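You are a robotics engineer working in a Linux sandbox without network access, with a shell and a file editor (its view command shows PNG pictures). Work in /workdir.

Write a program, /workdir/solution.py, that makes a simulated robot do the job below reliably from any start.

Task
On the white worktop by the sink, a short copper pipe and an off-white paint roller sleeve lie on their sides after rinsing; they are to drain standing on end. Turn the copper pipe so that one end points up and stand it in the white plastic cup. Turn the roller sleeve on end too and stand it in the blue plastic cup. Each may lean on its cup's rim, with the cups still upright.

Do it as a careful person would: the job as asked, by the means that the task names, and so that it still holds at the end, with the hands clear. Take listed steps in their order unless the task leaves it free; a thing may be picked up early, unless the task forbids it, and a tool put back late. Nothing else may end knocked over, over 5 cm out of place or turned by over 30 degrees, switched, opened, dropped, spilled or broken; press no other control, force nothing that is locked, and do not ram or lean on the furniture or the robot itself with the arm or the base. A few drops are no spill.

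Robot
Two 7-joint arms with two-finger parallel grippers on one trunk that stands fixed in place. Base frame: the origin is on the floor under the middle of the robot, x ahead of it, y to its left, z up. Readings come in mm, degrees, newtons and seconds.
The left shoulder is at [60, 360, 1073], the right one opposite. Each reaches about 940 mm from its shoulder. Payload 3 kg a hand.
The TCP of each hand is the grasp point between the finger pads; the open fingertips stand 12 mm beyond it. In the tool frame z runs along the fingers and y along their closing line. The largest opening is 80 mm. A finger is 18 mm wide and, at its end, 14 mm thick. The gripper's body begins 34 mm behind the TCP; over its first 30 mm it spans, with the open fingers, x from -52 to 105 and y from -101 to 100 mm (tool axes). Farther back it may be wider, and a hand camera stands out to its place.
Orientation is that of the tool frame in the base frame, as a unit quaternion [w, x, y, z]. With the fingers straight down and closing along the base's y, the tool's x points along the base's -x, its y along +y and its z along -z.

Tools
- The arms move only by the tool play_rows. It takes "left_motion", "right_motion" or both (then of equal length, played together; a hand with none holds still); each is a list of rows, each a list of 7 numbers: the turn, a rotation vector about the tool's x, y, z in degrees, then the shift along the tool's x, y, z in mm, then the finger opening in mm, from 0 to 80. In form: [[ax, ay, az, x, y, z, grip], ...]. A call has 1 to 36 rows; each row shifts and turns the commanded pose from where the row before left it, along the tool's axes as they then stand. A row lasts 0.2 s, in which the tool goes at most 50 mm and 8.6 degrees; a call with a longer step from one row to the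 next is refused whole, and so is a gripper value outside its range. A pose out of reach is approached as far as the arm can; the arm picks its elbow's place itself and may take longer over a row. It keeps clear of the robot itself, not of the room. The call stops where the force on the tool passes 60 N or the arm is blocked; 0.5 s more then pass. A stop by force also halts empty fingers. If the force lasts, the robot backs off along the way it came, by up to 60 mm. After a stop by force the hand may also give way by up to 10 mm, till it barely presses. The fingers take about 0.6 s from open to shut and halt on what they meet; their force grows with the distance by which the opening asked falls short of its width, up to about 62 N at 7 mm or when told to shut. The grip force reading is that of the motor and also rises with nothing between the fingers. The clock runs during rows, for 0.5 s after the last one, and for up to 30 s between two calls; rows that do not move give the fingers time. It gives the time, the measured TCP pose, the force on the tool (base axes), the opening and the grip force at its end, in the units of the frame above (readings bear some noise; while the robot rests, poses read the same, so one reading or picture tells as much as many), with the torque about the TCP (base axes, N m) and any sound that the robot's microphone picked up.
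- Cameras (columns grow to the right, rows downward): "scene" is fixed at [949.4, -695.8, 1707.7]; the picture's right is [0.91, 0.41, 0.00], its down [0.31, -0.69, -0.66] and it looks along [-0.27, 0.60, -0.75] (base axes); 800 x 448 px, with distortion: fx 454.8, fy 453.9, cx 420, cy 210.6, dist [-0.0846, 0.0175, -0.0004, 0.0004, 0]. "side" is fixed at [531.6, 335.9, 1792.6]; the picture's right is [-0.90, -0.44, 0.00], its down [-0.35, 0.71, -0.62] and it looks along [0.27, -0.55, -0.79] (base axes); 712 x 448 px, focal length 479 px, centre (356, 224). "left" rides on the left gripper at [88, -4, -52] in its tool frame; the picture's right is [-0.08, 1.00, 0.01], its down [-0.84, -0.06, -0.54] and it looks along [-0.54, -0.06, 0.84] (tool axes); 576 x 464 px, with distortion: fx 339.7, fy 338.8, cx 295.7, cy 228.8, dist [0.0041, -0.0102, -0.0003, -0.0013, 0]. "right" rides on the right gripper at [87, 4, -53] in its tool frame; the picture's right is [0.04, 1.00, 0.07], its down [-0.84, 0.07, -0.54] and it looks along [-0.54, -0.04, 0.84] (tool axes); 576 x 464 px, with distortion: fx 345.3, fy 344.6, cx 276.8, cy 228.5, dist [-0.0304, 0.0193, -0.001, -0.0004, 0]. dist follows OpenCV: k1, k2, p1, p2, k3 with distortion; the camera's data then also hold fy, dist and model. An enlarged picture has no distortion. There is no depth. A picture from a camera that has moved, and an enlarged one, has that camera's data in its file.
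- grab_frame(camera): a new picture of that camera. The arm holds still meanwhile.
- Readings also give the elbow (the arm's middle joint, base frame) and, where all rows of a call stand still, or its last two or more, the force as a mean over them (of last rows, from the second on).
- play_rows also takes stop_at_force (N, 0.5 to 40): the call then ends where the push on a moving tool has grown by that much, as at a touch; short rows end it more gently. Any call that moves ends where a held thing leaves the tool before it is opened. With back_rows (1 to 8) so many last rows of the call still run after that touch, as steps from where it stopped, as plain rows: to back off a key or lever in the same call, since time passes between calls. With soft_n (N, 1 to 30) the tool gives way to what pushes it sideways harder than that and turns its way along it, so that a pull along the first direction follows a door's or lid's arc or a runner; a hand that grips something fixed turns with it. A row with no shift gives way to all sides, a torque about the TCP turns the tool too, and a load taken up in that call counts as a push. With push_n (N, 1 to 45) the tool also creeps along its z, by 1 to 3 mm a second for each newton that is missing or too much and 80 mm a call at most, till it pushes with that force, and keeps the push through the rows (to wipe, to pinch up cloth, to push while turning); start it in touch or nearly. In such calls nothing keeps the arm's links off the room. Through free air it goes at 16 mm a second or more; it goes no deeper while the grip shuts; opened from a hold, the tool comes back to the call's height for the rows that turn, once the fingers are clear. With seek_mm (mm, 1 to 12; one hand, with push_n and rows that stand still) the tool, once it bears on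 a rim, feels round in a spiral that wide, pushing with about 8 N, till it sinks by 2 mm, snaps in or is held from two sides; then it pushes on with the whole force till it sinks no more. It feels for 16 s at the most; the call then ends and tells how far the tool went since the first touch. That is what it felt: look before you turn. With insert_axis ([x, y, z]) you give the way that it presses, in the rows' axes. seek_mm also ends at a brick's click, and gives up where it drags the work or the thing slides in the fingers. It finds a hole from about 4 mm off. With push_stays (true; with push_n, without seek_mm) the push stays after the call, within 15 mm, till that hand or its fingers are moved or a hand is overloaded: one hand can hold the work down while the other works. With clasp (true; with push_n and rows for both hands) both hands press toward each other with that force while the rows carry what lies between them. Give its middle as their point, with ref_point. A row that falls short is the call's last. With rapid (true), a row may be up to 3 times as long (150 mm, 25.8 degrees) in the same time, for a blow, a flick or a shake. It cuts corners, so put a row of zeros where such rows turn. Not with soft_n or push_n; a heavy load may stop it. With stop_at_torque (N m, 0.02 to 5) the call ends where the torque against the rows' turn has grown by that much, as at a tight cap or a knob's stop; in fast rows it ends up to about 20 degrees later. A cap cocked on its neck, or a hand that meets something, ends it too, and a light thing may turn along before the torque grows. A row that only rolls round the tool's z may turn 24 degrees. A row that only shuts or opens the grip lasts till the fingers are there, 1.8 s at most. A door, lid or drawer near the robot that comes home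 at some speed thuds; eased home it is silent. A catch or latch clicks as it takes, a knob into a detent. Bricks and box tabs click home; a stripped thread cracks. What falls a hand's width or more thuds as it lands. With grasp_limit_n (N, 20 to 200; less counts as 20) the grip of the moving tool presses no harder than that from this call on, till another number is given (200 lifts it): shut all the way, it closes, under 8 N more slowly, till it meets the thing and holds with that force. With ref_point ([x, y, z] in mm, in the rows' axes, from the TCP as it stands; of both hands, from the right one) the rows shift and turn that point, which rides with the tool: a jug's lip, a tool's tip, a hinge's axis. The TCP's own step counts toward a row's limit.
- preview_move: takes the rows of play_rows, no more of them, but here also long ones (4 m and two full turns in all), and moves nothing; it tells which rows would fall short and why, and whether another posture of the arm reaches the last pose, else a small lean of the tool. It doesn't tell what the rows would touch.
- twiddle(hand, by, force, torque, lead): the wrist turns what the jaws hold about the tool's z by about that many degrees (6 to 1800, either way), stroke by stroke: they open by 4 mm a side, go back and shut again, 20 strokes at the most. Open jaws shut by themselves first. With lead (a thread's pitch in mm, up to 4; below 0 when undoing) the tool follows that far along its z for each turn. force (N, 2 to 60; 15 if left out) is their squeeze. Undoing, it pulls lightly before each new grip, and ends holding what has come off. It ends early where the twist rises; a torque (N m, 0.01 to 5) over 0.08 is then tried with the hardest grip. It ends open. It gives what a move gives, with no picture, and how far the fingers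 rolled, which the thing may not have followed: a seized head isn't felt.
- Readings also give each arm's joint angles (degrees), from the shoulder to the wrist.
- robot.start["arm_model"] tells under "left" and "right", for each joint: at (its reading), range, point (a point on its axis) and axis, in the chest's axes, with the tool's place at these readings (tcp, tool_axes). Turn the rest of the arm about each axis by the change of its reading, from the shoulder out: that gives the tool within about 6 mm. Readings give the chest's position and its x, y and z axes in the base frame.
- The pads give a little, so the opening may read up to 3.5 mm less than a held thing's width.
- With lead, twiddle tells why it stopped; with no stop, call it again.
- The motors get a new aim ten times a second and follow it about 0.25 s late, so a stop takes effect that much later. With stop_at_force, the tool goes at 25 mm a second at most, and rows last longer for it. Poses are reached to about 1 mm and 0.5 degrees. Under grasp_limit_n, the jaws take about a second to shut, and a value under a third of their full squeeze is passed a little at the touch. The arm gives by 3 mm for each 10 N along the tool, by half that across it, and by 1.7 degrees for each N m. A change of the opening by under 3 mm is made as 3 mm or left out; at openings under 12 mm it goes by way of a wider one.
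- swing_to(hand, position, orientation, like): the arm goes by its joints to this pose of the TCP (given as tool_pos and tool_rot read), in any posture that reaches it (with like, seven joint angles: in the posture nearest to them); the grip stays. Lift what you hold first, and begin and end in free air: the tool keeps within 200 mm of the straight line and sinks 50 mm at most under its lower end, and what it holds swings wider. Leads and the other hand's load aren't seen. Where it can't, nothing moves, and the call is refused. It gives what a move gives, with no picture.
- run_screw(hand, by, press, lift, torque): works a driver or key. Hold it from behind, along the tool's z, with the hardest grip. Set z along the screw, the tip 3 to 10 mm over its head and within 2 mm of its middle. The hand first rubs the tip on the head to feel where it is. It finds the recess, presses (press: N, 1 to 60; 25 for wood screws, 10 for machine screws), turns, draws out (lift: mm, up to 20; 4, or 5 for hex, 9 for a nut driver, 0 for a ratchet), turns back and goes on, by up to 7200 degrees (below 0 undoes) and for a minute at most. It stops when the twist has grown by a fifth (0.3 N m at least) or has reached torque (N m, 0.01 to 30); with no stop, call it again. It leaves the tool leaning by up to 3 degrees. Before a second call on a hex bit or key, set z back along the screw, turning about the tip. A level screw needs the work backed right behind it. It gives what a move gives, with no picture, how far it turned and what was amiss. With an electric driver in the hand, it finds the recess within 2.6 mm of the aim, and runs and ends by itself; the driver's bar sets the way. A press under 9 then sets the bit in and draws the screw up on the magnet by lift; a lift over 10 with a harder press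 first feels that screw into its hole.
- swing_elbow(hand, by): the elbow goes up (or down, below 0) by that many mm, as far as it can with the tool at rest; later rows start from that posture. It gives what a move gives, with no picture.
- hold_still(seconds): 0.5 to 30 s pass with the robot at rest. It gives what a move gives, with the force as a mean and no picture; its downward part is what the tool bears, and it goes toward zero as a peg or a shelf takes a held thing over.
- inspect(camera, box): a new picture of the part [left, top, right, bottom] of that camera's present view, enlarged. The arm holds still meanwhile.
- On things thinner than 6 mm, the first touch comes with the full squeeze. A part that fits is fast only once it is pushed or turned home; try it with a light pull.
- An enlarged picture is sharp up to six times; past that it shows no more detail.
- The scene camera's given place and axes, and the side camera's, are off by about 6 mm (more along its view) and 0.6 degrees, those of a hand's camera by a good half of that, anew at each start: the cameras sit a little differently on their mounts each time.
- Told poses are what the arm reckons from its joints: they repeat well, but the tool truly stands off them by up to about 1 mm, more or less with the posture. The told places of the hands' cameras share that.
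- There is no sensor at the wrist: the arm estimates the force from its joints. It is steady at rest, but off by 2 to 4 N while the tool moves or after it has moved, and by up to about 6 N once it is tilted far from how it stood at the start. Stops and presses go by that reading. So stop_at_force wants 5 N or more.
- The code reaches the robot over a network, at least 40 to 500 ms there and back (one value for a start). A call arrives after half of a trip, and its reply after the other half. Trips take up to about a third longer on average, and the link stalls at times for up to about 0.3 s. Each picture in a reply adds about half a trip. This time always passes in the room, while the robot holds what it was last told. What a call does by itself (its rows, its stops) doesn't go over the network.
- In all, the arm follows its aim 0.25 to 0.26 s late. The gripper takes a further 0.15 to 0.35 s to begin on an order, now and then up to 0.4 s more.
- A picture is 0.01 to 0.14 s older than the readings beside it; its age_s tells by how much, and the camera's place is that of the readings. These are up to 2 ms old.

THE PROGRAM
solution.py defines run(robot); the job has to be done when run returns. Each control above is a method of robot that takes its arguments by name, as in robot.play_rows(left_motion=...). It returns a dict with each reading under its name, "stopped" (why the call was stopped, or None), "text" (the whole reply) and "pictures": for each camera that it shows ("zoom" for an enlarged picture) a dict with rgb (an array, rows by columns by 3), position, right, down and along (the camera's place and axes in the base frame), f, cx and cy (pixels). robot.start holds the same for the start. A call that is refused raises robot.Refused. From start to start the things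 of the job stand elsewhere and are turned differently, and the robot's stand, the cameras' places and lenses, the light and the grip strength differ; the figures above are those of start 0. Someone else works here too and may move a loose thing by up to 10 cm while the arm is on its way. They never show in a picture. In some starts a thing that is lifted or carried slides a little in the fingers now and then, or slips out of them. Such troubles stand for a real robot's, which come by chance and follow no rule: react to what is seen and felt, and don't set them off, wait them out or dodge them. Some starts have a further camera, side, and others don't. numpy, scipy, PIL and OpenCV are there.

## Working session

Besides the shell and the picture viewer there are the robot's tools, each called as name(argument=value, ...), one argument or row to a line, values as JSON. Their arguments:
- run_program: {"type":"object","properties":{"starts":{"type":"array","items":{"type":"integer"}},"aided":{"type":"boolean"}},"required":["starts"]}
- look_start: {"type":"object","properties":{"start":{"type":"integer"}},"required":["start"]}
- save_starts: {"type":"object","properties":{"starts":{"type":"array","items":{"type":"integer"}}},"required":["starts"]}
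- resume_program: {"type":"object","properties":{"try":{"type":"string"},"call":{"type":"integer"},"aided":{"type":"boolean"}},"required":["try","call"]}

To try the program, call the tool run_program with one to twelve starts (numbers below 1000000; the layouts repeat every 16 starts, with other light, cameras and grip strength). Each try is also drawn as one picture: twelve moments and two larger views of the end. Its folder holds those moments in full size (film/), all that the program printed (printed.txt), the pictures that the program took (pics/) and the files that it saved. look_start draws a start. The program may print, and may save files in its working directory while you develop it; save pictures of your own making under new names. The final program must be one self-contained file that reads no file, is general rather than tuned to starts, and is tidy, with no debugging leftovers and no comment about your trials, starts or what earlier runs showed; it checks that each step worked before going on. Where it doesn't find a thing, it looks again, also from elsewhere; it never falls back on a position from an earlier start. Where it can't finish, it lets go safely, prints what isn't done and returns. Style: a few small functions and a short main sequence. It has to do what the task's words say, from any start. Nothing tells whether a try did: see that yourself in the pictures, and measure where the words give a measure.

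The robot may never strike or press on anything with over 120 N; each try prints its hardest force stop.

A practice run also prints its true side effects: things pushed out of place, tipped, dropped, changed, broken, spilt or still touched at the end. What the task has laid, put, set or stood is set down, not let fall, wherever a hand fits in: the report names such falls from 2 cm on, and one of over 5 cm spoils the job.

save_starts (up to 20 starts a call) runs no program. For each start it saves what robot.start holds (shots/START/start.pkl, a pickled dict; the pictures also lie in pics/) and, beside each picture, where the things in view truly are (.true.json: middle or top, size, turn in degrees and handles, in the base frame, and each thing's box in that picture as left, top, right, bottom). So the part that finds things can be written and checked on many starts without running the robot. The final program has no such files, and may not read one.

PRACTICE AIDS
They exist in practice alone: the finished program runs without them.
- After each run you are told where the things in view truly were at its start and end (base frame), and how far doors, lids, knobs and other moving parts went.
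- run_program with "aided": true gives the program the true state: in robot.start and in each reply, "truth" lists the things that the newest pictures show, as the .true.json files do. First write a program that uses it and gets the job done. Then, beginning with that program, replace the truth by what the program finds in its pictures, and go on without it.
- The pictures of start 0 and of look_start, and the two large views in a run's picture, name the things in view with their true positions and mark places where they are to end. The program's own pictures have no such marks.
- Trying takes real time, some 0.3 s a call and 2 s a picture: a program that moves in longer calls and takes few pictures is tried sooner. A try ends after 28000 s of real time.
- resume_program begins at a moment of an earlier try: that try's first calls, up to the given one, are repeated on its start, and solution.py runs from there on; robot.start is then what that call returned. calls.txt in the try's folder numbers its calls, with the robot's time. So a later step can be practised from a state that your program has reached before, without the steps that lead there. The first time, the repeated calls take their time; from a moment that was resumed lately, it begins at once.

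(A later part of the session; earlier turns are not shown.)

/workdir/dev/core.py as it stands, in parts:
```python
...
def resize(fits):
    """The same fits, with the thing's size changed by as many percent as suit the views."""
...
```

run_program(
  starts=[32016,48049,72114,112019,145604,177781,240006,284439],
)

```text
start 32016: the program ran to its end; ended at 223 s after 130 calls; force stops 0; side effects: none; picture: runs/026_start32016/film.png
truly, at the start (base frame, mm): copper ferrule pipe middle [774.0, -121.0, 926.0], turned -96.0 degrees; white mixing cup middle [975.0, -325.0, 948.0], turned -171.0 degrees; mini roller sleeve middle [677.0, 48.0, 928.0], turned -26.0 degrees; blue mixing cup middle [883.0, 19.0, 948.0], turned -109.0 degrees; open soap paste tin middle [796.0, 136.0, 928.0], turned 148.0 degrees; copper hide glue kettle middle [657.0, 462.0, 893.0], turned 104.0 degrees
truly, at the end (base frame, mm): copper ferrule pipe middle [976.0, -325.0, 977.0], turned 136.0 degrees; white mixing cup middle [976.0, -326.0, 948.0], turned -171.0 degrees; mini roller sleeve middle [882.0, 20.0, 967.0], turned -68.0 degrees; blue mixing cup middle [882.0, 20.0, 948.0], turned -109.0 degrees; green nest box roof middle [303.0, -840.0, 1120.0], turned to -0.0 degrees (shut 0.0, open 100.0); copper hide glue kettle middle [657.0, 462.0, 893.0], turned 104.0 degrees; green nest box middle [303.0, -837.0, 1033.0], turned 175.0 degrees; measuring jug middle [705.0, 642.0, 917.0], turned -111.0 degrees
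truly, parts that move: green nest box roof turns from 0 (shut) to 100 (open) degrees: -0 at the start, -0 to -0 on the way, -0 at the end; tap spout turns from 0 (shut) to 60 (open) degrees: 0 at the start, 0 to 0 on the way, 0 at the end; tap lever turns from 0 (shut) to 40 (open) degrees: -0 at the start, -0 to -0 on the way, -0 at the end; hide glue heater switch turns from 0 (shut) to 90 (open) degrees: 0 at the start, 0 to 0 on the way, 0 at the end
Setback: the copper pipe has moved
Done: the copper pipe stands in the white cup.
Done: the roller sleeve stands in the blue cup.

start 48049: the program ran to its end; ended at 232 s after 127 calls; force stops 0; side effects: none; picture: runs/026_start48049/film.png
truly, at the start (base frame, mm): copper ferrule pipe middle [644.0, -129.0, 926.0], turned -5.0 degrees; white mixing cup middle [769.0, -118.0, 949.0], turned 1.0 degrees; mini roller sleeve middle [650.0, 146.0, 929.0], turned 49.0 degrees; blue mixing cup middle [914.0, 37.0, 949.0], turned 32.0 degrees; copper hide glue kettle middle [627.0, 448.0, 894.0], turned 103.0 degrees
truly, at the end (base frame, mm): copper ferrule pipe middle [770.0, -119.0, 977.0], turned 159.0 degrees; white mixing cup middle [770.0, -119.0, 949.0], turned 1.0 degrees; mini roller sleeve middle [914.0, 37.0, 967.0], turned -119.0 degrees; blue mixing cup middle [914.0, 37.0, 949.0], turned 32.0 degrees; copper hide glue kettle middle [627.0, 448.0, 894.0], turned 103.0 degrees; green nest box roof middle [266.0, -841.0, 1120.0], turned to -0.0 degrees (shut 0.0, open 100.0); red toy tipper lorry tipping bed middle [274.0, -844.0, 1314.0], turned to -0.0 degrees (shut 0.0, open 50.0); measuring jug middle [688.0, 601.0, 918.0], turned -54.0 degrees; red toy tipper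 lorry middle [245.0, -842.0, 1316.0], turned 175.0 degrees; red toy tipper lorry front axle middle [197.0, -838.0, 1293.0], turned to -0.0 degrees (shut 0.0, open 360.0); green nest box middle [266.0, -838.0, 1033.0], turned 174.0 degrees
truly, parts that move: green nest box roof turns from 0 (shut) to 100 (open) degrees: -0 at the start, -0 to -0 on the way, -0 at the end; red toy tipper lorry rear axle turns from 0 (shut) to 360 (open) degrees: -0 at the start, -0 to -0 on the way, -0 at the end; red toy tipper lorry tipping bed turns from 0 (shut) to 50 (open) degrees: -0 at the start, -0 to -0 on the way, -0 at the end; red toy tipper lorry front axle turns from 0 (shut) to 360 (open) degrees: -0 at the start, -0 to -0 on the way, -0 at the end; hide glue heater switch turns from 0 (shut) to 90 (open) degrees: 0 at the start, 0 to 0 on the way, 0 at the end
Setback: the copper pipe has moved
Done: the copper pipe stands in the white cup.
Done: the roller sleeve stands in the blue cup.

start 72114: the program ran to its end; ended at 347 s after 184 calls; force stops 0; side effects: none; picture: runs/026_start72114/film.png
truly, at the start (base frame, mm): copper ferrule pipe middle [685.0, -84.0, 925.0], turned -160.0 degrees; white mixing cup middle [950.0, -98.0, 947.0], turned -132.0 degrees; mini roller sleeve middle [745.0, 161.0, 928.0], turned 180.0 degrees; blue mixing cup middle [697.0, 10.0, 947.0], turned 61.0 degrees; open soap paste tin middle [870.0, 235.0, 927.0], turned 138.0 degrees
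truly, at the end (base frame, mm): copper ferrule pipe middle [953.0, -98.0, 976.0], turned -108.0 degrees; white mixing cup middle [950.0, -98.0, 947.0], turned -132.0 degrees; mini roller sleeve middle [697.0, 9.0, 966.0], turned -162.0 degrees; blue mixing cup middle [696.0, 10.0, 947.0], turned 61.0 degrees; green nest box roof middle [361.0, -765.0, 1119.0], turned to -0.0 degrees (shut 0.0, open 100.0); red toy tipper lorry rear axle middle [389.0, -767.0, 1291.0], turned to -0.0 degrees (shut 0.0, open 360.0); red toy tipper lorry tipping bed middle [370.0, -767.0, 1312.0], turned to -0.0 degrees (shut 0.0, open 50.0); red toy tipper lorry middle [341.0, -767.0, 1315.0], turned 179.0 degrees; green nest box middle [362.0, -762.0, 1032.0], turned 178.0 degrees; red nest box roof middle [182.0, -764.0, 1119.0], turned to -0.0 degrees (shut 0.0, open 100.0); copper hide glue kettle middle [628.0, 545.0, 892.0], turned 108.0 degrees; red nest box middle [182.0, -762.0, 1032.0], turned 177.0 degrees
truly, parts that move: green nest box roof turns from 0 (shut) to 100 (open) degrees: -0 at the start, -0 to -0 on the way, -0 at the end; red toy tipper lorry rear axle turns from 0 (shut) to 360 (open) degrees: -0 at the start, -0 to -0 on the way, -0 at the end; red toy tipper lorry tipping bed turns from 0 (shut) to 50 (open) degrees: -0 at the start, -0 to -0 on the way, -0 at the end; red nest box roof turns from 0 (shut) to 100 (open) degrees: -0 at the start, -0 to -0 on the way, -0 at the end; blue toy tipper lorry tipping bed turns from 0 (shut) to 50 (open) degrees: -0 at the start, -0 to -0 on the way, -0 at the end; blue toy tipper lorry front axle turns from 0 (shut) to 360 (open) degrees: -0 at the start, -0 to -0 on the way, -0 at the end; brush sink cupboard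 door turns from 0 (shut) to 94 (open) degrees: 0 at the start, 0 to 0 on the way, 0 at the end; red toy tipper lorry front axle turns from 0 (shut) to 360 (open) degrees: -0 at the start, -0 to -0 on the way, -0 at the end
Setback: the copper pipe slipped out of the fingers
Setback: the copper pipe slipped out of the fingers
Done: the copper pipe stands in the white cup.
Done: the roller sleeve stands in the blue cup.

start 112019: the program ran to its end; ended at 224 s after 118 calls; force stops 0; side effects: none; picture: runs/026_start112019/film.png
truly, at the start (base frame, mm): copper ferrule pipe middle [388.0, -600.0, 914.0], turned 178.0 degrees; white mixing cup middle [569.0, -877.0, 936.0], turned -172.0 degrees; mini roller sleeve middle [648.0, -374.0, 917.0], turned 51.0 degrees; blue mixing cup middle [476.0, -695.0, 936.0], turned -109.0 degrees
truly, at the end (base frame, mm): copper ferrule pipe middle [569.0, -877.0, 965.0], turned -176.0 degrees; white mixing cup middle [569.0, -877.0, 936.0], turned -172.0 degrees; mini roller sleeve middle [477.0, -695.0, 955.0], turned -112.0 degrees; blue mixing cup middle [476.0, -695.0, 936.0], turned -109.0 degrees
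truly, parts that move: tap spout turns from 0 (shut) to 60 (open) degrees: 0 at the start, 0 to 0 on the way, 0 at the end; tap lever turns from 0 (shut) to 40 (open) degrees: -0 at the start, -0 to -0 on the way, -0 at the end; hide glue heater switch turns from 0 (shut) to 90 (open) degrees: 0 at the start, 0 to 0 on the way, 0 at the end; brush sink cupboard door turns from 0 (shut) to 94 (open) degrees: 0 at the start, 0 to 0 on the way, 0 at the end
Setback: the roller sleeve has moved
Done: the copper pipe stands in the white cup.
Done: the roller sleeve stands in the blue cup.

start 145604: the program ran to its end; ended at 236 s after 126 calls; force stops 0; side effects: none; picture: runs/026_start145604/film.png
truly, at the start (base frame, mm): copper ferrule pipe middle [668.0, -174.0, 931.0], turned 113.0 degrees; white mixing cup middle [842.0, -255.0, 953.0], turned 61.0 degrees; mini roller sleeve middle [693.0, 14.0, 934.0], turned 102.0 degrees; blue mixing cup middle [847.0, -26.0, 953.0], turned 72.0 degrees; open soap paste tin middle [798.0, 176.0, 933.0], turned -150.0 degrees; copper hide glue kettle middle [647.0, 491.0, 898.0], turned 106.0 degrees
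truly, at the end (base frame, mm): copper ferrule pipe middle [844.0, -254.0, 982.0], turned -153.0 degrees; white mixing cup middle [842.0, -256.0, 953.0], turned 61.0 degrees; mini roller sleeve middle [843.0, -23.0, 972.0], turned 169.0 degrees; blue mixing cup middle [846.0, -25.0, 953.0], turned 72.0 degrees; green nest box roof middle [302.0, -800.0, 1125.0], turned to -0.0 degrees (shut 0.0, open 100.0); red toy tipper lorry tipping bed middle [310.0, -803.0, 1318.0], turned to -0.0 degrees (shut 0.0, open 50.0); red toy tipper lorry front axle middle [234.0, -798.0, 1297.0], turned to -0.0 degrees (shut 0.0, open 360.0); green nest box middle [302.0, -798.0, 1038.0], turned 174.0 degrees; copper hide glue kettle middle [647.0, 491.0, 898.0], turned 106.0 degrees; red nest box roof middle [123.0, -789.0, 1125.0], turned to -0.0 degrees (shut 0.0, open 100.0); blue toy tipper lorry rear axle middle [130.0, -792.0, 1297.0], turned to -0.0 degrees (shut 0.0, open 360.0)
truly, parts that move: green nest box roof turns from 0 (shut) to 100 (open) degrees: -0 at the start, -0 to -0 on the way, -0 at the end; red toy tipper lorry rear axle turns from 0 (shut) to 360 (open) degrees: -0 at the start, -0 to -0 on the way, -0 at the end; red toy tipper lorry tipping bed turns from 0 (shut) to 50 (open) degrees: -0 at the start, -0 to -0 on the way, -0 at the end; tap spout turns from 0 (shut) to 60 (open) degrees: 0 at the start, 0 to 0 on the way, 0 at the end; red toy tipper lorry front axle turns from 0 (shut) to 360 (open) degrees: -0 at the start, -0 to -0 on the way, -0 at the end; red nest box roof turns from 0 (shut) to 100 (open) degrees: -0 at the start, -0 to -0 on the way, -0 at the end; blue toy tipper lorry rear axle turns from 0 (shut) to 360 (open) degrees: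 -0 at the start, -0 to -0 on the way, -0 at the end; hide glue heater switch turns from 0 (shut) to 90 (open) degrees: 0 at the start, 0 to 0 on the way, 0 at the end
Setback: the copper pipe has moved
Done: the copper pipe stands in the white cup.
Done: the roller sleeve stands in the blue cup.

start 177781: the program ran to its end; ended at 253 s after 128 calls; force stops 0; side effects: none; picture: runs/026_start177781/film.png
truly, at the start (base frame, mm): copper ferrule pipe middle [790.0, -242.0, 931.0], turned 116.0 degrees; white mixing cup middle [859.0, -61.0, 954.0], turned 179.0 degrees; mini roller sleeve middle [673.0, 5.0, 934.0], turned -4.0 degrees; blue mixing cup middle [900.0, 31.0, 954.0], turned -98.0 degrees; open soap paste tin middle [782.0, 97.0, 933.0], turned 116.0 degrees; copper hide glue kettle middle [642.0, 420.0, 899.0], turned 107.0 degrees
truly, at the end (base frame, mm): copper ferrule pipe middle [859.0, -62.0, 982.0], turned 28.0 degrees; white mixing cup middle [858.0, -61.0, 954.0], turned 179.0 degrees; mini roller sleeve middle [902.0, 31.0, 972.0], turned -147.0 degrees; blue mixing cup middle [901.0, 31.0, 954.0], turned -98.0 degrees; measuring jug middle [620.0, 572.0, 923.0], turned -56.0 degrees; copper hide glue kettle middle [642.0, 420.0, 899.0], turned 107.0 degrees; green nest box roof middle [248.0, -854.0, 1125.0], turned to -0.0 degrees (shut 0.0, open 100.0)
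truly, parts that move: green nest box roof turns from 0 (shut) to 100 (open) degrees: -0 at the start, -0 to -0 on the way, -0 at the end; tap spout turns from 0 (shut) to 60 (open) degrees: 0 at the start, 0 to 0 on the way, 0 at the end; hide glue heater switch turns from 0 (shut) to 90 (open) degrees: 0 at the start, 0 to 0 on the way, 0 at the end
Setback: the copper pipe has moved
Done: the copper pipe stands in the white cup.
Done: the roller sleeve stands in the blue cup.

start 240006: the program ran to its end; ended at 230 s after 104 calls; force stops 0; side effects: none; picture: runs/026_start240006/film.png
truly, at the start (base frame, mm): copper ferrule pipe middle [440.0, -485.0, 914.0], turned -168.0 degrees; white mixing cup middle [612.0, -486.0, 936.0], turned 124.0 degrees; mini roller sleeve middle [570.0, -348.0, 917.0], turned 153.0 degrees; blue mixing cup middle [799.0, -506.0, 936.0], turned 119.0 degrees; green hand towel middle [728.0, -771.0, 1317.0], its own corners [[649.0, -864.0, 1211.0], [817.0, -709.0, 1213.0], [796.0, -683.0, 1207.0], [641.0, -840.0, 1210.0]], 8% lying open
truly, at the end (base frame, mm): copper ferrule pipe middle [612.0, -485.0, 965.0], turned -81.0 degrees; white mixing cup middle [612.0, -486.0, 936.0], turned 124.0 degrees; mini roller sleeve middle [799.0, -506.0, 955.0], turned -105.0 degrees; blue mixing cup middle [798.0, -506.0, 936.0], turned 120.0 degrees; open soap paste tin middle [695.0, -414.0, 916.0], turned 113.0 degrees
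truly, parts that move: brush sink cupboard door turns from 0 (shut) to 94 (open) degrees: 0 at the start, 0 to 0 on the way, 0 at the end; hide glue heater switch turns from 0 (shut) to 90 (open) degrees: 0 at the start, 0 to 0 on the way, 0 at the end
Done: the copper pipe stands in the white cup.
Done: the roller sleeve stands in the blue cup.

start 284439: the program ran to its end; ended at 226 s after 117 calls; force stops 0; side effects: none; picture: runs/026_start284439/film.png
truly, at the start (base frame, mm): copper ferrule pipe middle [683.0, -3.0, 927.0], turned -147.0 degrees; white mixing cup middle [936.0, -94.0, 949.0], turned -56.0 degrees; mini roller sleeve middle [672.0, 113.0, 930.0], turned -57.0 degrees; blue mixing cup middle [907.0, 295.0, 949.0], turned 94.0 degrees; open soap paste tin middle [791.0, 251.0, 929.0], turned 174.0 degrees; copper hide glue kettle middle [582.0, 542.0, 894.0], turned 118.0 degrees
truly, at the end (base frame, mm): copper ferrule pipe middle [937.0, -93.0, 978.0], turned -43.0 degrees; white mixing cup middle [936.0, -94.0, 949.0], turned -56.0 degrees; mini roller sleeve middle [904.0, 296.0, 968.0], turned -60.0 degrees; blue mixing cup middle [907.0, 295.0, 949.0], turned 94.0 degrees; red toy tipper lorry rear axle middle [462.0, -786.0, 1293.0], turned to -0.0 degrees (shut 0.0, open 360.0); red toy tipper lorry front axle middle [367.0, -795.0, 1293.0], turned to -0.0 degrees (shut 0.0, open 360.0); red toy tipper lorry middle [414.0, -791.0, 1317.0], turned -175.0 degrees; copper hide glue kettle middle [582.0, 542.0, 894.0], turned 118.0 degrees; green nest box middle [434.0, -784.0, 1034.0], turned -176.0 degrees; red nest box roof middle [256.0, -807.0, 1136.0], turned to 14.1 degrees (shut 0.0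, open 100.0); measuring jug middle [601.0, 688.0, 919.0], turned -72.0 degrees; red nest box middle [255.0, -801.0, 1034.0], turned -177.0 degrees; hide glue heater switch middle [695.0, 556.0, 892.0], turned to 0.0 degrees (shut 0.0, open 90.0)
truly, parts that move: green nest box roof turns from 0 (shut) to 100 (open) degrees: -0 at the start, -0 to -0 on the way, -0 at the end; red nest box roof turns from 0 (shut) to 100 (open) degrees: 14.1 at the start, 14.1 to 14.1 on the way, 14.1 at the end; hide glue heater switch turns from 0 (shut) to 90 (open) degrees: 0 at the start, 0 to 0 on the way, 0 at the end; tap spout turns from 0 (shut) to 60 (open) degrees: 0 at the start, 0 to 0 on the way, 0 at the end; red toy tipper lorry rear axle turns from 0 (shut) to 360 (open) degrees: -0 at the start, -0 to -0 on the way, -0 at the end; red toy tipper lorry front axle turns from 0 (shut) to 360 (open) degrees: -0 at the start, -0 to -0 on the way, -0 at the end; blue toy tipper lorry rear axle turns from 0 (shut) to 360 (open) degrees: -0 at the start, -0 to -0 on the way, -0 at the end
Done: the copper pipe stands in the white cup.
Done: the roller sleeve stands in the blue cup.
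```

run_program(
  starts=[323240,416009,501018,576011,678796,752013,856574,976015],
)

```text
start 323240: the program ran to its end; ended at 215 s after 125 calls; force stops 0; side effects: none; picture: runs/027_start323240/film.png
truly, at the start (base frame, mm): copper ferrule pipe middle [722.0, -148.0, 923.0], turned 51.0 degrees; white mixing cup middle [708.0, 53.0, 945.0], turned -89.0 degrees; mini roller sleeve middle [650.0, 177.0, 926.0], turned 25.0 degrees; blue mixing cup middle [867.0, 74.0, 945.0], turned 75.0 degrees; open soap paste tin middle [775.0, 274.0, 925.0], turned -158.0 degrees; copper hide glue kettle middle [579.0, 547.0, 890.0], turned 112.0 degrees
truly, at the end (base frame, mm): copper ferrule pipe middle [708.0, 52.0, 974.0], turned 101.0 degrees; white mixing cup middle [708.0, 52.0, 945.0], turned -89.0 degrees; mini roller sleeve middle [868.0, 73.0, 964.0], turned -131.0 degrees; blue mixing cup middle [867.0, 74.0, 945.0], turned 75.0 degrees; green nest box middle [369.0, -766.0, 1030.0], turned -179.0 degrees; copper hide glue kettle middle [579.0, 547.0, 890.0], turned 112.0 degrees; hide glue heater switch middle [703.0, 557.0, 888.0], turned to 0.0 degrees (shut 0.0, open 90.0); measuring jug middle [595.0, 737.0, 915.0], turned -73.0 degrees
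truly, parts that move: hide glue heater switch turns from 0 (shut) to 90 (open) degrees: 0 at the start, 0 to 0 on the way, 0 at the end; tap spout turns from 0 (shut) to 60 (open) degrees: 0 at the start, 0 to 0 on the way, 0 at the end
Setback: the copper pipe has moved
Done: the copper pipe stands in the white cup.
Done: the roller sleeve stands in the blue cup.

start 416009: the program ran to its end; ended at 286 s after 162 calls; force stops 0; side effects: none; picture: runs/027_start416009/film.png
truly, at the start (base frame, mm): copper ferrule pipe middle [709.0, -86.0, 924.0], turned 3.0 degrees; white mixing cup middle [781.0, -216.0, 946.0], turned 172.0 degrees; mini roller sleeve middle [678.0, 122.0, 926.0], turned 144.0 degrees; blue mixing cup middle [789.0, 78.0, 946.0], turned 164.0 degrees; open soap paste tin middle [800.0, 218.0, 926.0], turned -159.0 degrees
truly, at the end (base frame, mm): copper ferrule pipe middle [781.0, -217.0, 975.0], turned 27.0 degrees; white mixing cup middle [782.0, -216.0, 946.0], turned 172.0 degrees; mini roller sleeve middle [790.0, 78.0, 965.0], turned -127.0 degrees; blue mixing cup middle [789.0, 79.0, 946.0], turned 164.0 degrees; green nest box roof middle [359.0, -795.0, 1118.0], turned to -0.0 degrees (shut 0.0, open 100.0); red toy tipper lorry rear axle middle [387.0, -797.0, 1290.0], turned to -0.0 degrees (shut 0.0, open 360.0); red toy tipper lorry middle [339.0, -798.0, 1313.0], turned -179.0 degrees; green nest box middle [359.0, -793.0, 1031.0], turned 179.0 degrees; copper hide glue kettle middle [608.0, 534.0, 891.0], turned 111.0 degrees; red nest box roof middle [179.0, -799.0, 1118.0], turned to -0.0 degrees (shut 0.0, open 100.0); hide glue heater switch middle [725.0, 522.0, 889.0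], turned to 0.0 degrees (shut 0.0, open 90.0); measuring jug middle [650.0, 711.0, 915.0], turned -26.0 degrees
truly, parts that move: hide glue heater switch turns from 0 (shut) to 90 (open) degrees: 0 at the start, 0 to 0 on the way, 0 at the end; brush sink cupboard door turns from 0 (shut) to 94 (open) degrees: 0 at the start, 0 to 0 on the way, 0 at the end; green nest box roof turns from 0 (shut) to 100 (open) degrees: -0 at the start, -0 to -0 on the way, -0 at the end; red nest box roof turns from 0 (shut) to 100 (open) degrees: -0 at the start, -0 to -0 on the way, -0 at the end; red toy tipper lorry rear axle turns from 0 (shut) to 360 (open) degrees: -0 at the start, -0 to -0 on the way, -0 at the end; red toy tipper lorry tipping bed turns from 0 (shut) to 50 (open) degrees: -0 at the start, -0 to -0 on the way, -0 at the end; red toy tipper lorry front axle turns from 0 (shut) to 360 (open) degrees: -0 at the start, -0 to -0 on the way, -0 at the end; tap spout turns from 0 (shut) to 60 (open) degrees: 0 at the start, 0 to 0 on the way, 0 at the end
Setback: the copper pipe slipped out of the fingers
Setback: the copper pipe has moved
Done: the copper pipe stands in the white cup.
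Done: the roller sleeve stands in the blue cup.

start 501018: the program ran to its end; ended at 212 s after 114 calls; force stops 0; side effects: none; picture: runs/027_start501018/film.png
truly, at the start (base frame, mm): copper ferrule pipe middle [758.0, -160.0, 928.0], turned 128.0 degrees; white mixing cup middle [923.0, -167.0, 950.0], turned 49.0 degrees; mini roller sleeve middle [676.0, 116.0, 930.0], turned -115.0 degrees; blue mixing cup middle [701.0, 6.0, 950.0], turned 177.0 degrees; open soap paste tin middle [745.0, 267.0, 930.0], turned 170.0 degrees
truly, at the end (base frame, mm): copper ferrule pipe middle [925.0, -167.0, 979.0], turned 36.0 degrees; white mixing cup middle [923.0, -167.0, 950.0], turned 49.0 degrees; mini roller sleeve middle [701.0, 6.0, 969.0], turned 164.0 degrees; blue mixing cup middle [701.0, 6.0, 950.0], turned 177.0 degrees; green nest box roof middle [394.0, -790.0, 1122.0], turned to -0.0 degrees (shut 0.0, open 100.0); copper hide glue kettle middle [587.0, 547.0, 895.0], turned 115.0 degrees; green nest box middle [394.0, -787.0, 1035.0], turned -178.0 degrees; red nest box roof middle [214.0, -802.0, 1122.0], turned to -0.0 degrees (shut 0.0, open 100.0); measuring jug middle [634.0, 676.0, 919.0], turned -72.0 degrees; hide glue heater switch middle [699.0, 543.0, 893.0], turned to 0.0 degrees (shut 0.0, open 90.0); red nest box middle [214.0, -799.0, 1035.0], turned -179.0 degrees
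truly, parts that move: green nest box roof turns from 0 (shut) to 100 (open) degrees: -0 at the start, -0 to -0 on the way, -0 at the end; hide glue heater switch turns from 0 (shut) to 90 (open) degrees: 0 at the start, 0 to 0 on the way, 0 at the end; tap spout turns from 0 (shut) to 60 (open) degrees: 0 at the start, 0 to 0 on the way, 0 at the end; tap lever turns from 0 (shut) to 40 (open) degrees: -0 at the start, -0 to -0 on the way, -0 at the end; red nest box roof turns from 0 (shut) to 100 (open) degrees: -0 at the start, -0 to -0 on the way, -0 at the end; red toy tipper lorry tipping bed turns from 0 (shut) to 50 (open) degrees: -0 at the start, -0 to -0 on the way, -0 at the end; oak pencil box sliding lid slides from 0 (shut) to 150 (open) mm: 0 at the start, 0 to 0 on the way, 0 at the end
Done: the copper pipe stands in the white cup.
Done: the roller sleeve stands in the blue cup.

start 576011: the program ran to its end; ended at 226 s after 118 calls; force stops 0; side effects: none; picture: runs/027_start576011/film.png
truly, at the start (base frame, mm): copper ferrule pipe middle [512.0, -495.0, 915.0], turned 68.0 degrees; white mixing cup middle [577.0, -833.0, 937.0], turned -158.0 degrees; mini roller sleeve middle [636.0, -367.0, 918.0], turned 12.0 degrees; blue mixing cup middle [871.0, -484.0, 937.0], turned 7.0 degrees
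truly, at the end (base frame, mm): copper ferrule pipe middle [577.0, -836.0, 966.0], turned 49.0 degrees; white mixing cup middle [577.0, -833.0, 937.0], turned -158.0 degrees; mini roller sleeve middle [871.0, -483.0, 956.0], turned -87.0 degrees; blue mixing cup middle [872.0, -483.0, 937.0], turned 7.0 degrees
truly, parts that move: brush sink cupboard door turns from 0 (shut) to 94 (open) degrees: 0 at the start, 0 to 0 on the way, 0 at the end; tap spout turns from 0 (shut) to 60 (open) degrees: 0 at the start, 0 to 0 on the way, 0 at the end; tap lever turns from 0 (shut) to 40 (open) degrees: -0 at the start, -0 to -0 on the way, -0 at the end; hide glue heater switch turns from 0 (shut) to 90 (open) degrees: 0 at the start, 0 to 0 on the way, 0 at the end
Setback: the copper pipe has moved
Done: the copper pipe stands in the white cup.
Done: the roller sleeve stands in the blue cup.

start 678796: the program ran to its end; ended at 205 s after 114 calls; force stops 0; side effects: none; picture: runs/027_start678796/film.png
truly, at the start (base frame, mm): copper ferrule pipe middle [714.0, -113.0, 930.0], turned 31.0 degrees; white mixing cup middle [912.0, -185.0, 953.0], turned -2.0 degrees; mini roller sleeve middle [738.0, 88.0, 933.0], turned -85.0 degrees; blue mixing cup middle [883.0, -33.0, 953.0], turned -33.0 degrees; open soap paste tin middle [810.0, 245.0, 932.0], turned -179.0 degrees
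truly, at the end (base frame, mm): copper ferrule pipe middle [912.0, -183.0, 981.0], turned -155.0 degrees; white mixing cup middle [912.0, -185.0, 953.0], turned -2.0 degrees; mini roller sleeve middle [882.0, -34.0, 971.0], turned -128.0 degrees; blue mixing cup middle [883.0, -33.0, 953.0], turned -33.0 degrees; green nest box roof middle [417.0, -801.0, 1124.0], turned to -0.0 degrees (shut 0.0, open 100.0); green nest box middle [417.0, -798.0, 1037.0], turned -179.0 degrees; red nest box roof middle [238.0, -809.0, 1124.0], turned to -0.0 degrees (shut 0.0, open 100.0); copper hide glue kettle middle [630.0, 513.0, 898.0], turned 115.0 degrees; measuring jug middle [616.0, 683.0, 922.0], turned -108.0 degrees; red nest box middle [238.0, -806.0, 1037.0], turned 180.0 degrees
truly, parts that move: green nest box roof turns from 0 (shut) to 100 (open) degrees: -0 at the start, -0 to -0 on the way, -0 at the end; red nest box roof turns from 0 (shut) to 100 (open) degrees: -0 at the start, -0 to -0 on the way, -0 at the end; brush sink cupboard door turns from 0 (shut) to 94 (open) degrees: 0 at the start, 0 to 0 on the way, 0 at the end; tap spout turns from 0 (shut) to 60 (open) degrees: 0 at the start, 0 to 0 on the way, 0 at the end; hide glue heater switch turns from 0 (shut) to 90 (open) degrees: 0 at the start, 0 to 0 on the way, 0 at the end
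Done: the copper pipe stands in the white cup.
Done: the roller sleeve stands in the blue cup.

start 752013: the program ran to its end; ended at 222 s after 114 calls; force stops 0; side effects: none; picture: runs/027_start752013/film.png
truly, at the start (base frame, mm): copper ferrule pipe middle [600.0, -164.0, 926.0], turned -179.0 degrees; white mixing cup middle [965.0, -352.0, 948.0], turned -30.0 degrees; mini roller sleeve middle [640.0, 31.0, 929.0], turned 12.0 degrees; blue mixing cup middle [798.0, -67.0, 948.0], turned -9.0 degrees
truly, at the end (base frame, mm): copper ferrule pipe middle [965.0, -352.0, 977.0], turned 122.0 degrees; white mixing cup middle [965.0, -352.0, 948.0], turned -30.0 degrees; mini roller sleeve middle [797.0, -68.0, 967.0], turned -67.0 degrees; blue mixing cup middle [798.0, -67.0, 948.0], turned -9.0 degrees; copper hide glue kettle middle [599.0, 434.0, 893.0], turned 103.0 degrees; measuring jug middle [664.0, 540.0, 917.0], turned -119.0 degrees; hide glue heater switch middle [720.0, 430.0, 891.0], turned to 0.0 degrees (shut 0.0, open 90.0)
truly, parts that move: hide glue heater switch turns from 0 (shut) to 90 (open) degrees: 0 at the start, 0 to 0 on the way, 0 at the end; brush sink cupboard door turns from 0 (shut) to 94 (open) degrees: 0 at the start, 0 to 0 on the way, 0 at the end; tap spout turns from 0 (shut) to 60 (open) degrees: 0 at the start, 0 to 0 on the way, 0 at the end; tap lever turns from 0 (shut) to 40 (open) degrees: -0 at the start, -0 to -0 on the way, -0 at the end; green nest box roof turns from 0 (shut) to 100 (open) degrees: -0 at the start, -0 to -0 on the way, -0 at the end
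Done: the copper pipe stands in the white cup.
Done: the roller sleeve stands in the blue cup.

start 856574: the program ran to its end; ended at 292 s after 155 calls; force stops 0; side effects: none; picture: runs/027_start856574/film.png
truly, at the start (base frame, mm): copper ferrule pipe middle [748.0, -77.0, 921.0], turned 159.0 degrees; white mixing cup middle [871.0, -224.0, 943.0], turned 137.0 degrees; mini roller sleeve middle [732.0, 53.0, 924.0], turned 128.0 degrees; blue mixing cup middle [912.0, -18.0, 943.0], turned -178.0 degrees
truly, at the end (base frame, mm): copper ferrule pipe middle [873.0, -224.0, 972.0], turned 122.0 degrees; white mixing cup middle [870.0, -224.0, 943.0], turned 137.0 degrees; mini roller sleeve middle [912.0, -20.0, 962.0], turned -107.0 degrees; blue mixing cup middle [912.0, -18.0, 943.0], turned -178.0 degrees; green nest box roof middle [295.0, -840.0, 1136.0], turned to 19.8 degrees (shut 0.0, open 100.0); copper hide glue kettle middle [648.0, 462.0, 889.0], turned 110.0 degrees; green nest box middle [296.0, -832.0, 1028.0], turned 174.0 degrees; measuring jug middle [726.0, 587.0, 913.0], turned -131.0 degrees
truly, parts that move: green nest box roof turns from 0 (shut) to 100 (open) degrees: 19.8 at the start, 19.8 to 19.8 on the way, 19.8 at the end; brush sink cupboard door turns from 0 (shut) to 94 (open) degrees: 0 at the start, 0 to 0 on the way, 0 at the end; tap spout turns from 0 (shut) to 60 (open) degrees: 0 at the start, 0 to 0 on the way, 0 at the end; hide glue heater switch turns from 0 (shut) to 90 (open) degrees: 0 at the start, 0 to 0 on the way, 0 at the end
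Setback: the copper pipe has moved
Done: the copper pipe stands in the white cup.
Done: the roller sleeve stands in the blue cup.

start 976015: the program ran to its end; ended at 223 s after 131 calls; force stops 0; side effects: none; picture: runs/027_start976015/film.png
truly, at the start (base frame, mm): copper ferrule pipe middle [833.0, -278.0, 925.0], turned 4.0 degrees; white mixing cup middle [953.0, -318.0, 947.0], turned 53.0 degrees; mini roller sleeve middle [716.0, 21.0, 927.0], turned 47.0 degrees; blue mixing cup middle [895.0, -48.0, 947.0], turned 70.0 degrees
truly, at the end (base frame, mm): copper ferrule pipe middle [954.0, -318.0, 976.0], turned -168.0 degrees; white mixing cup middle [952.0, -317.0, 947.0], turned 53.0 degrees; mini roller sleeve middle [895.0, -47.0, 966.0], turned -65.0 degrees; blue mixing cup middle [895.0, -48.0, 947.0], turned 70.0 degrees; green nest box roof middle [266.0, -833.0, 1119.0], turned to -0.0 degrees (shut 0.0, open 100.0); green nest box middle [266.0, -830.0, 1032.0], turned 171.0 degrees; copper hide glue kettle middle [697.0, 428.0, 892.0], turned 101.0 degrees
truly, parts that move: green nest box roof turns from 0 (shut) to 100 (open) degrees: -0 at the start, -0 to -0 on the way, -0 at the end; tap spout turns from 0 (shut) to 60 (open) degrees: 0 at the start, 0 to 0 on the way, 0 at the end; tap lever turns from 0 (shut) to 40 (open) degrees: -0 at the start, -0 to -0 on the way, -0 at the end; brush sink cupboard door turns from 0 (shut) to 94 (open) degrees: 0 at the start, 0 to 0 on the way, 0 at the end; hide glue heater switch turns from 0 (shut) to 90 (open) degrees: 0 at the start, 0 to 0 on the way, 0 at the end; red toy tipper lorry rear axle turns from 0 (shut) to 360 (open) degrees: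 -0 at the start, -0 to -0 on the way, -0 at the end; red toy tipper lorry tipping bed turns from 0 (shut) to 50 (open) degrees: -0 at the start, -0 to -0 on the way, -0 at the end; red toy tipper lorry front axle turns from 0 (shut) to 360 (open) degrees: -0 at the start, -0 to -0 on the way, -0 at the end
Setback: the copper pipe has moved
Done: the copper pipe stands in the white cup.
Done: the roller sleeve stands in the blue cup.
```

View /workdir/runs/026_start72114/film.png

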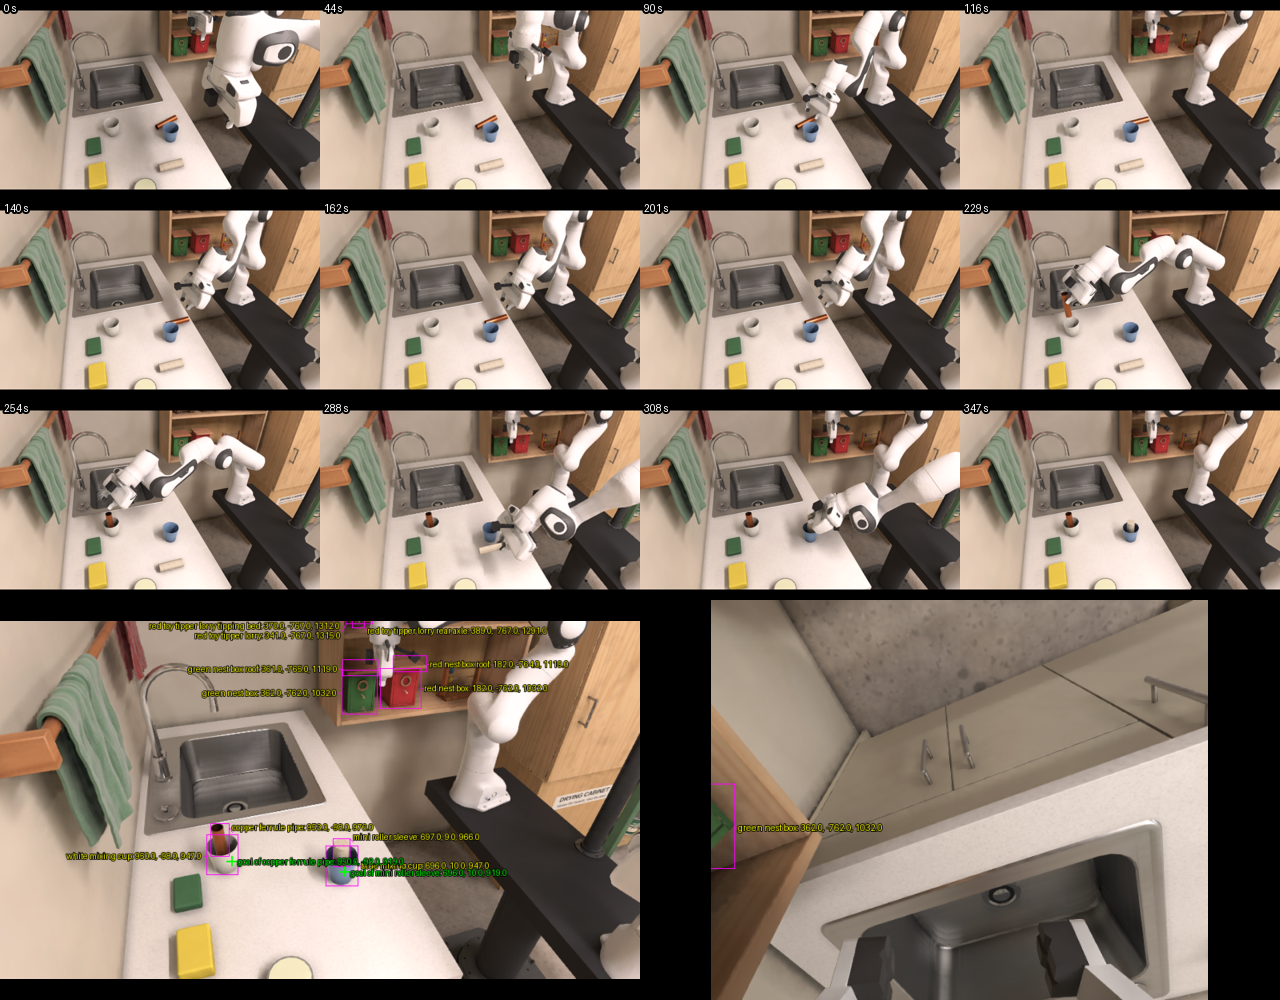

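```bash
cd /workdir && ls runs/026_start72114 runs/026_start72114/pics | head -30; cut -c1-170 runs/026_start72114/calls.txt | sed -n 22,92p
```

```text
runs/026_start72114:
calls.txt
film
film.png
pics
printed.txt
solution.py

runs/026_start72114/pics:
000_left.json
000_left.png
000_right.json
000_right.png
000_scene.json
000_scene.png
000_side.json
000_side.png
001_left.json
001_left.png
002_right.json
002_right.png
003_scene.json
003_scene.png
004_side.json
004_side.png
008_left.json
008_left.png
011_left.json
011_left.png
015_right.json
22 85.9 s grab_frame
23 89.6 s play_rows
24 89.8 s grab_frame
25 90.2 s grab_frame
26 90.5 s grab_frame
27 94.5 s play_rows
28 98.4 s play_rows
29 100.2 s play_rows
30 101.1 s play_rows
31 103.0 s play_rows
32 103.2 s grab_frame
33 105.2 s play_rows
34 107.1 s play_rows
35 107.3 s grab_frame
36 107.7 s grab_frame
37 108.1 s grab_frame
38 112.8 s swing_to
39 115.7 s swing_to
40 118.6 s swing_to
41 118.8 s grab_frame
42 121.8 s swing_to
43 124.7 s swing_to
44 124.9 s grab_frame
45 125.2 s grab_frame
46 125.6 s grab_frame
47 136.3 s swing_to
48 138.7 s swing_to
49 139.6 s play_rows
50 139.8 s grab_frame
51 140.2 s grab_frame
52 140.6 s grab_frame
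53 144.0 s play_rows
54 144.2 s grab_frame
55 144.5 s grab_frame
56 144.9 s grab_frame
57 148.9 s play_rows
58 152.6 s play_rows
59 154.3 s play_rows
60 155.2 s play_rows
61 157.1 s play_rows
62 157.3 s grab_frame
63 159.0 s play_rows
64 160.9 s play_rows
65 161.8 s play_rows
66 162.0 s grab_frame
67 162.4 s grab_frame
68 162.8 s grab_frame
69 167.0 s swing_to
70 169.5 s swing_to
71 172.3 s swing_to
72 172.5 s grab_frame
73 175.5 s swing_to
74 175.7 s grab_frame
75 178.8 s swing_to
76 181.6 s swing_to
77 181.8 s grab_frame
78 184.8 s swing_to
79 185.0 s grab_frame
80 185.3 s grab_frame
81 185.7 s grab_frame
82 199.4 s swing_to
83 200.4 s play_rows
84 200.6 s grab_frame
85 200.9 s grab_frame
86 201.3 s grab_frame
87 204.8 s play_rows
88 205.0 s grab_frame
89 205.4 s grab_frame
90 205.7 s grab_frame
91 209.6 s play_rows
92 213.3 s play_rows
```

View /workdir/runs/027_start856574/film.png

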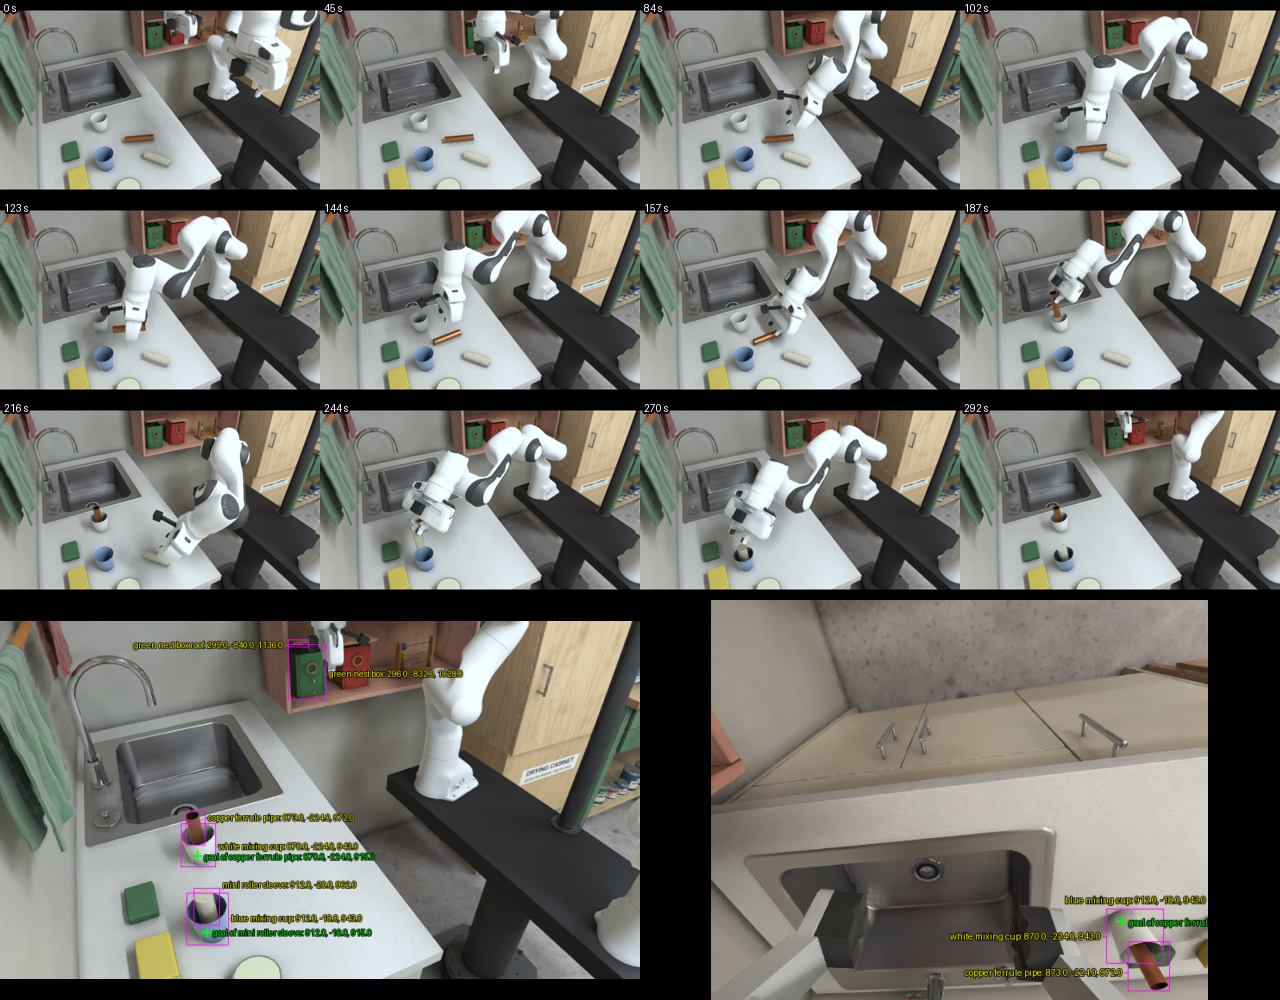

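```bash
cd /workdir && ls runs/026_start72114/pics | grep png | sed -n 20,70p | tr '\n' ' '; echo; cut -c1-60 runs/027_start416009/calls.txt | sed -n 18,50p | tr '\n' ';'; python3 - <<'E'
import cv2,glob,numpy as np
d='runs/026_start72114/pics/'
ims=[]
for n in (32,35,62,66,96,98):
    f=glob.glob(d+f'{n:03d}_*.png')
    if f:
        im=cv2.resize(cv2.imread(f[0]),(480,387)); cv2.putText(im,f[0].split('/')[-1],(5,20),0,.6,(0,0,255),2); ims.append(im)
while len(ims)%2: ims.append(ims[0]*0)
cv2.imwrite('pics/a.png',np.hstack([np.vstack(ims[i:i+2]) for i in range(0,len(ims),2)]))
E
```

```text
030_side.png 037_right.png 041_right.png 042_scene.png 043_side.png 048_left.png 052_right.png 053_scene.png 054_side.png 059_right.png 060_scene.png 061_side.png 063_right.png 064_scene.png 065_side.png 072_right.png 077_right.png 078_scene.png 079_side.png 084_left.png 086_left.png 090_right.png 092_right.png 093_scene.png 094_side.png 098_right.png 099_scene.png 100_side.png 102_right.png 103_scene.png 104_side.png 111_right.png 113_right.png 114_scene.png 115_side.png 119_right.png 120_scene.png 121_side.png 124_right.png 125_scene.png 126_side.png 129_right.png 130_scene.png 131_side.png 139_right.png 140_scene.png 141_side.png 147_left.png 148_scene.png 149_side.png 151_left.png 
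18 80.8 s play_rows;19 81.0 s grab_frame;20 81.2 s grab_frame;21 81.5 s grab_frame;22 85.4 s play_rows;23 85.5 s grab_frame;24 85.8 s grab_frame;25 86.0 s grab_frame;26 89.6 s play_rows;27 93.3 s play_rows;28 94.8 s play_rows;29 95.7 s play_rows;30 97.5 s play_rows;31 97.7 s grab_frame;32 99.3 s play_rows;33 100.9 s play_rows;34 102.0 s play_rows;35 102.1 s grab_frame;36 102.3 s grab_frame;37 102.6 s grab_frame;38 108.5 s swing_to;39 111.0 s swing_to;40 111.2 s grab_frame;41 113.8 s swing_to;42 116.2 s swing_to;43 116.4 s grab_frame;44 116.6 s grab_frame;45 116.9 s grab_frame;46 126.4 s swing_to;47 130.1 s swing_to;48 131.4 s play_rows;49 131.6 s grab_frame;50 131.8 s grab_frame;
```

View /workdir/pics/a.png

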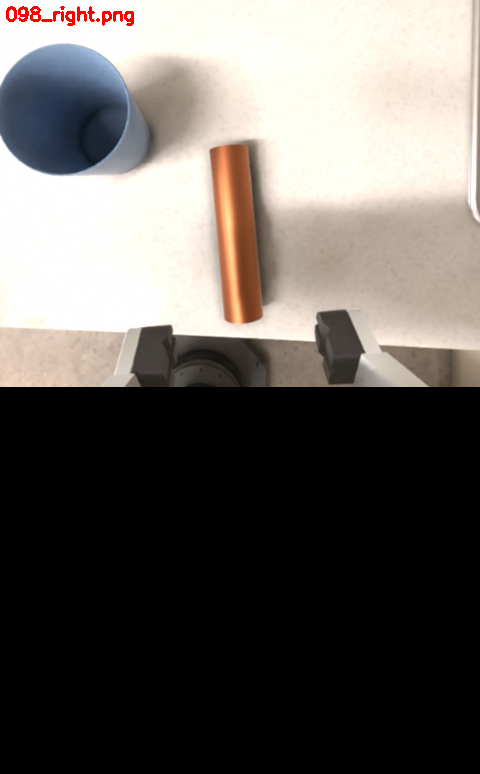

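```bash
cd /workdir && python3 - <<'E'
import cv2,glob,numpy as np
d='runs/026_start72114/pics/'
ims=[]
for n in (37,41,72,77,111,113):
    f=glob.glob(d+f'{n:03d}_*.png')
    im=cv2.resize(cv2.imread(f[0]),(480,387)); cv2.putText(im,f[0].split('/')[-1],(5,20),0,.6,(0,0,255),2); ims.append(im)
cv2.imwrite('pics/a.png',np.hstack([np.vstack(ims[i:i+2]) for i in range(0,len(ims),2)]))
E
grep -l slipped runs/*/out.txt runs/*/printed.txt | tr '\n' ' '; grep -h -B4 -A2 slipped runs/025_*/out.txt | cut -c1-200 | head -50
```

```text
runs/014_start20/out.txt runs/014_start22/out.txt runs/015_start23/out.txt runs/015_start28/out.txt runs/017_start300005/out.txt runs/017_start31/out.txt runs/017_start35/out.txt runs/020_start1/out.txt runs/020_start10/out.txt runs/020_start13/out.txt runs/020_start15/out.txt runs/020_start6/out.txt runs/020_start8/out.txt runs/025_start105/out.txt runs/021_start3218/printed.txt runs/022_start160011/printed.txt runs/026_start72114/printed.txt runs/027_start416009/printed.txt    look0 88.5 bl 1 | so 0 | wh 0 | co 1 | ro 2
   look1 93.4 bl 1 | so 0 | wh 1 | co 1 | ro 2
  lower -1.8 top -0.1 (0s)
   look2 110.8 bl 1 | so 0 | wh 0 | ro 2 | held (24,25) 40deg sq1.03 err 1.0 tilt 0/0
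Setback: the copper pipe slipped out of the fingers
   look3 118.2 bl 1 | so 2 | wh 0 | ro 2
   look4 134.9 bl 0 | so 2 | wh 1 | ro 1 | co 0
```

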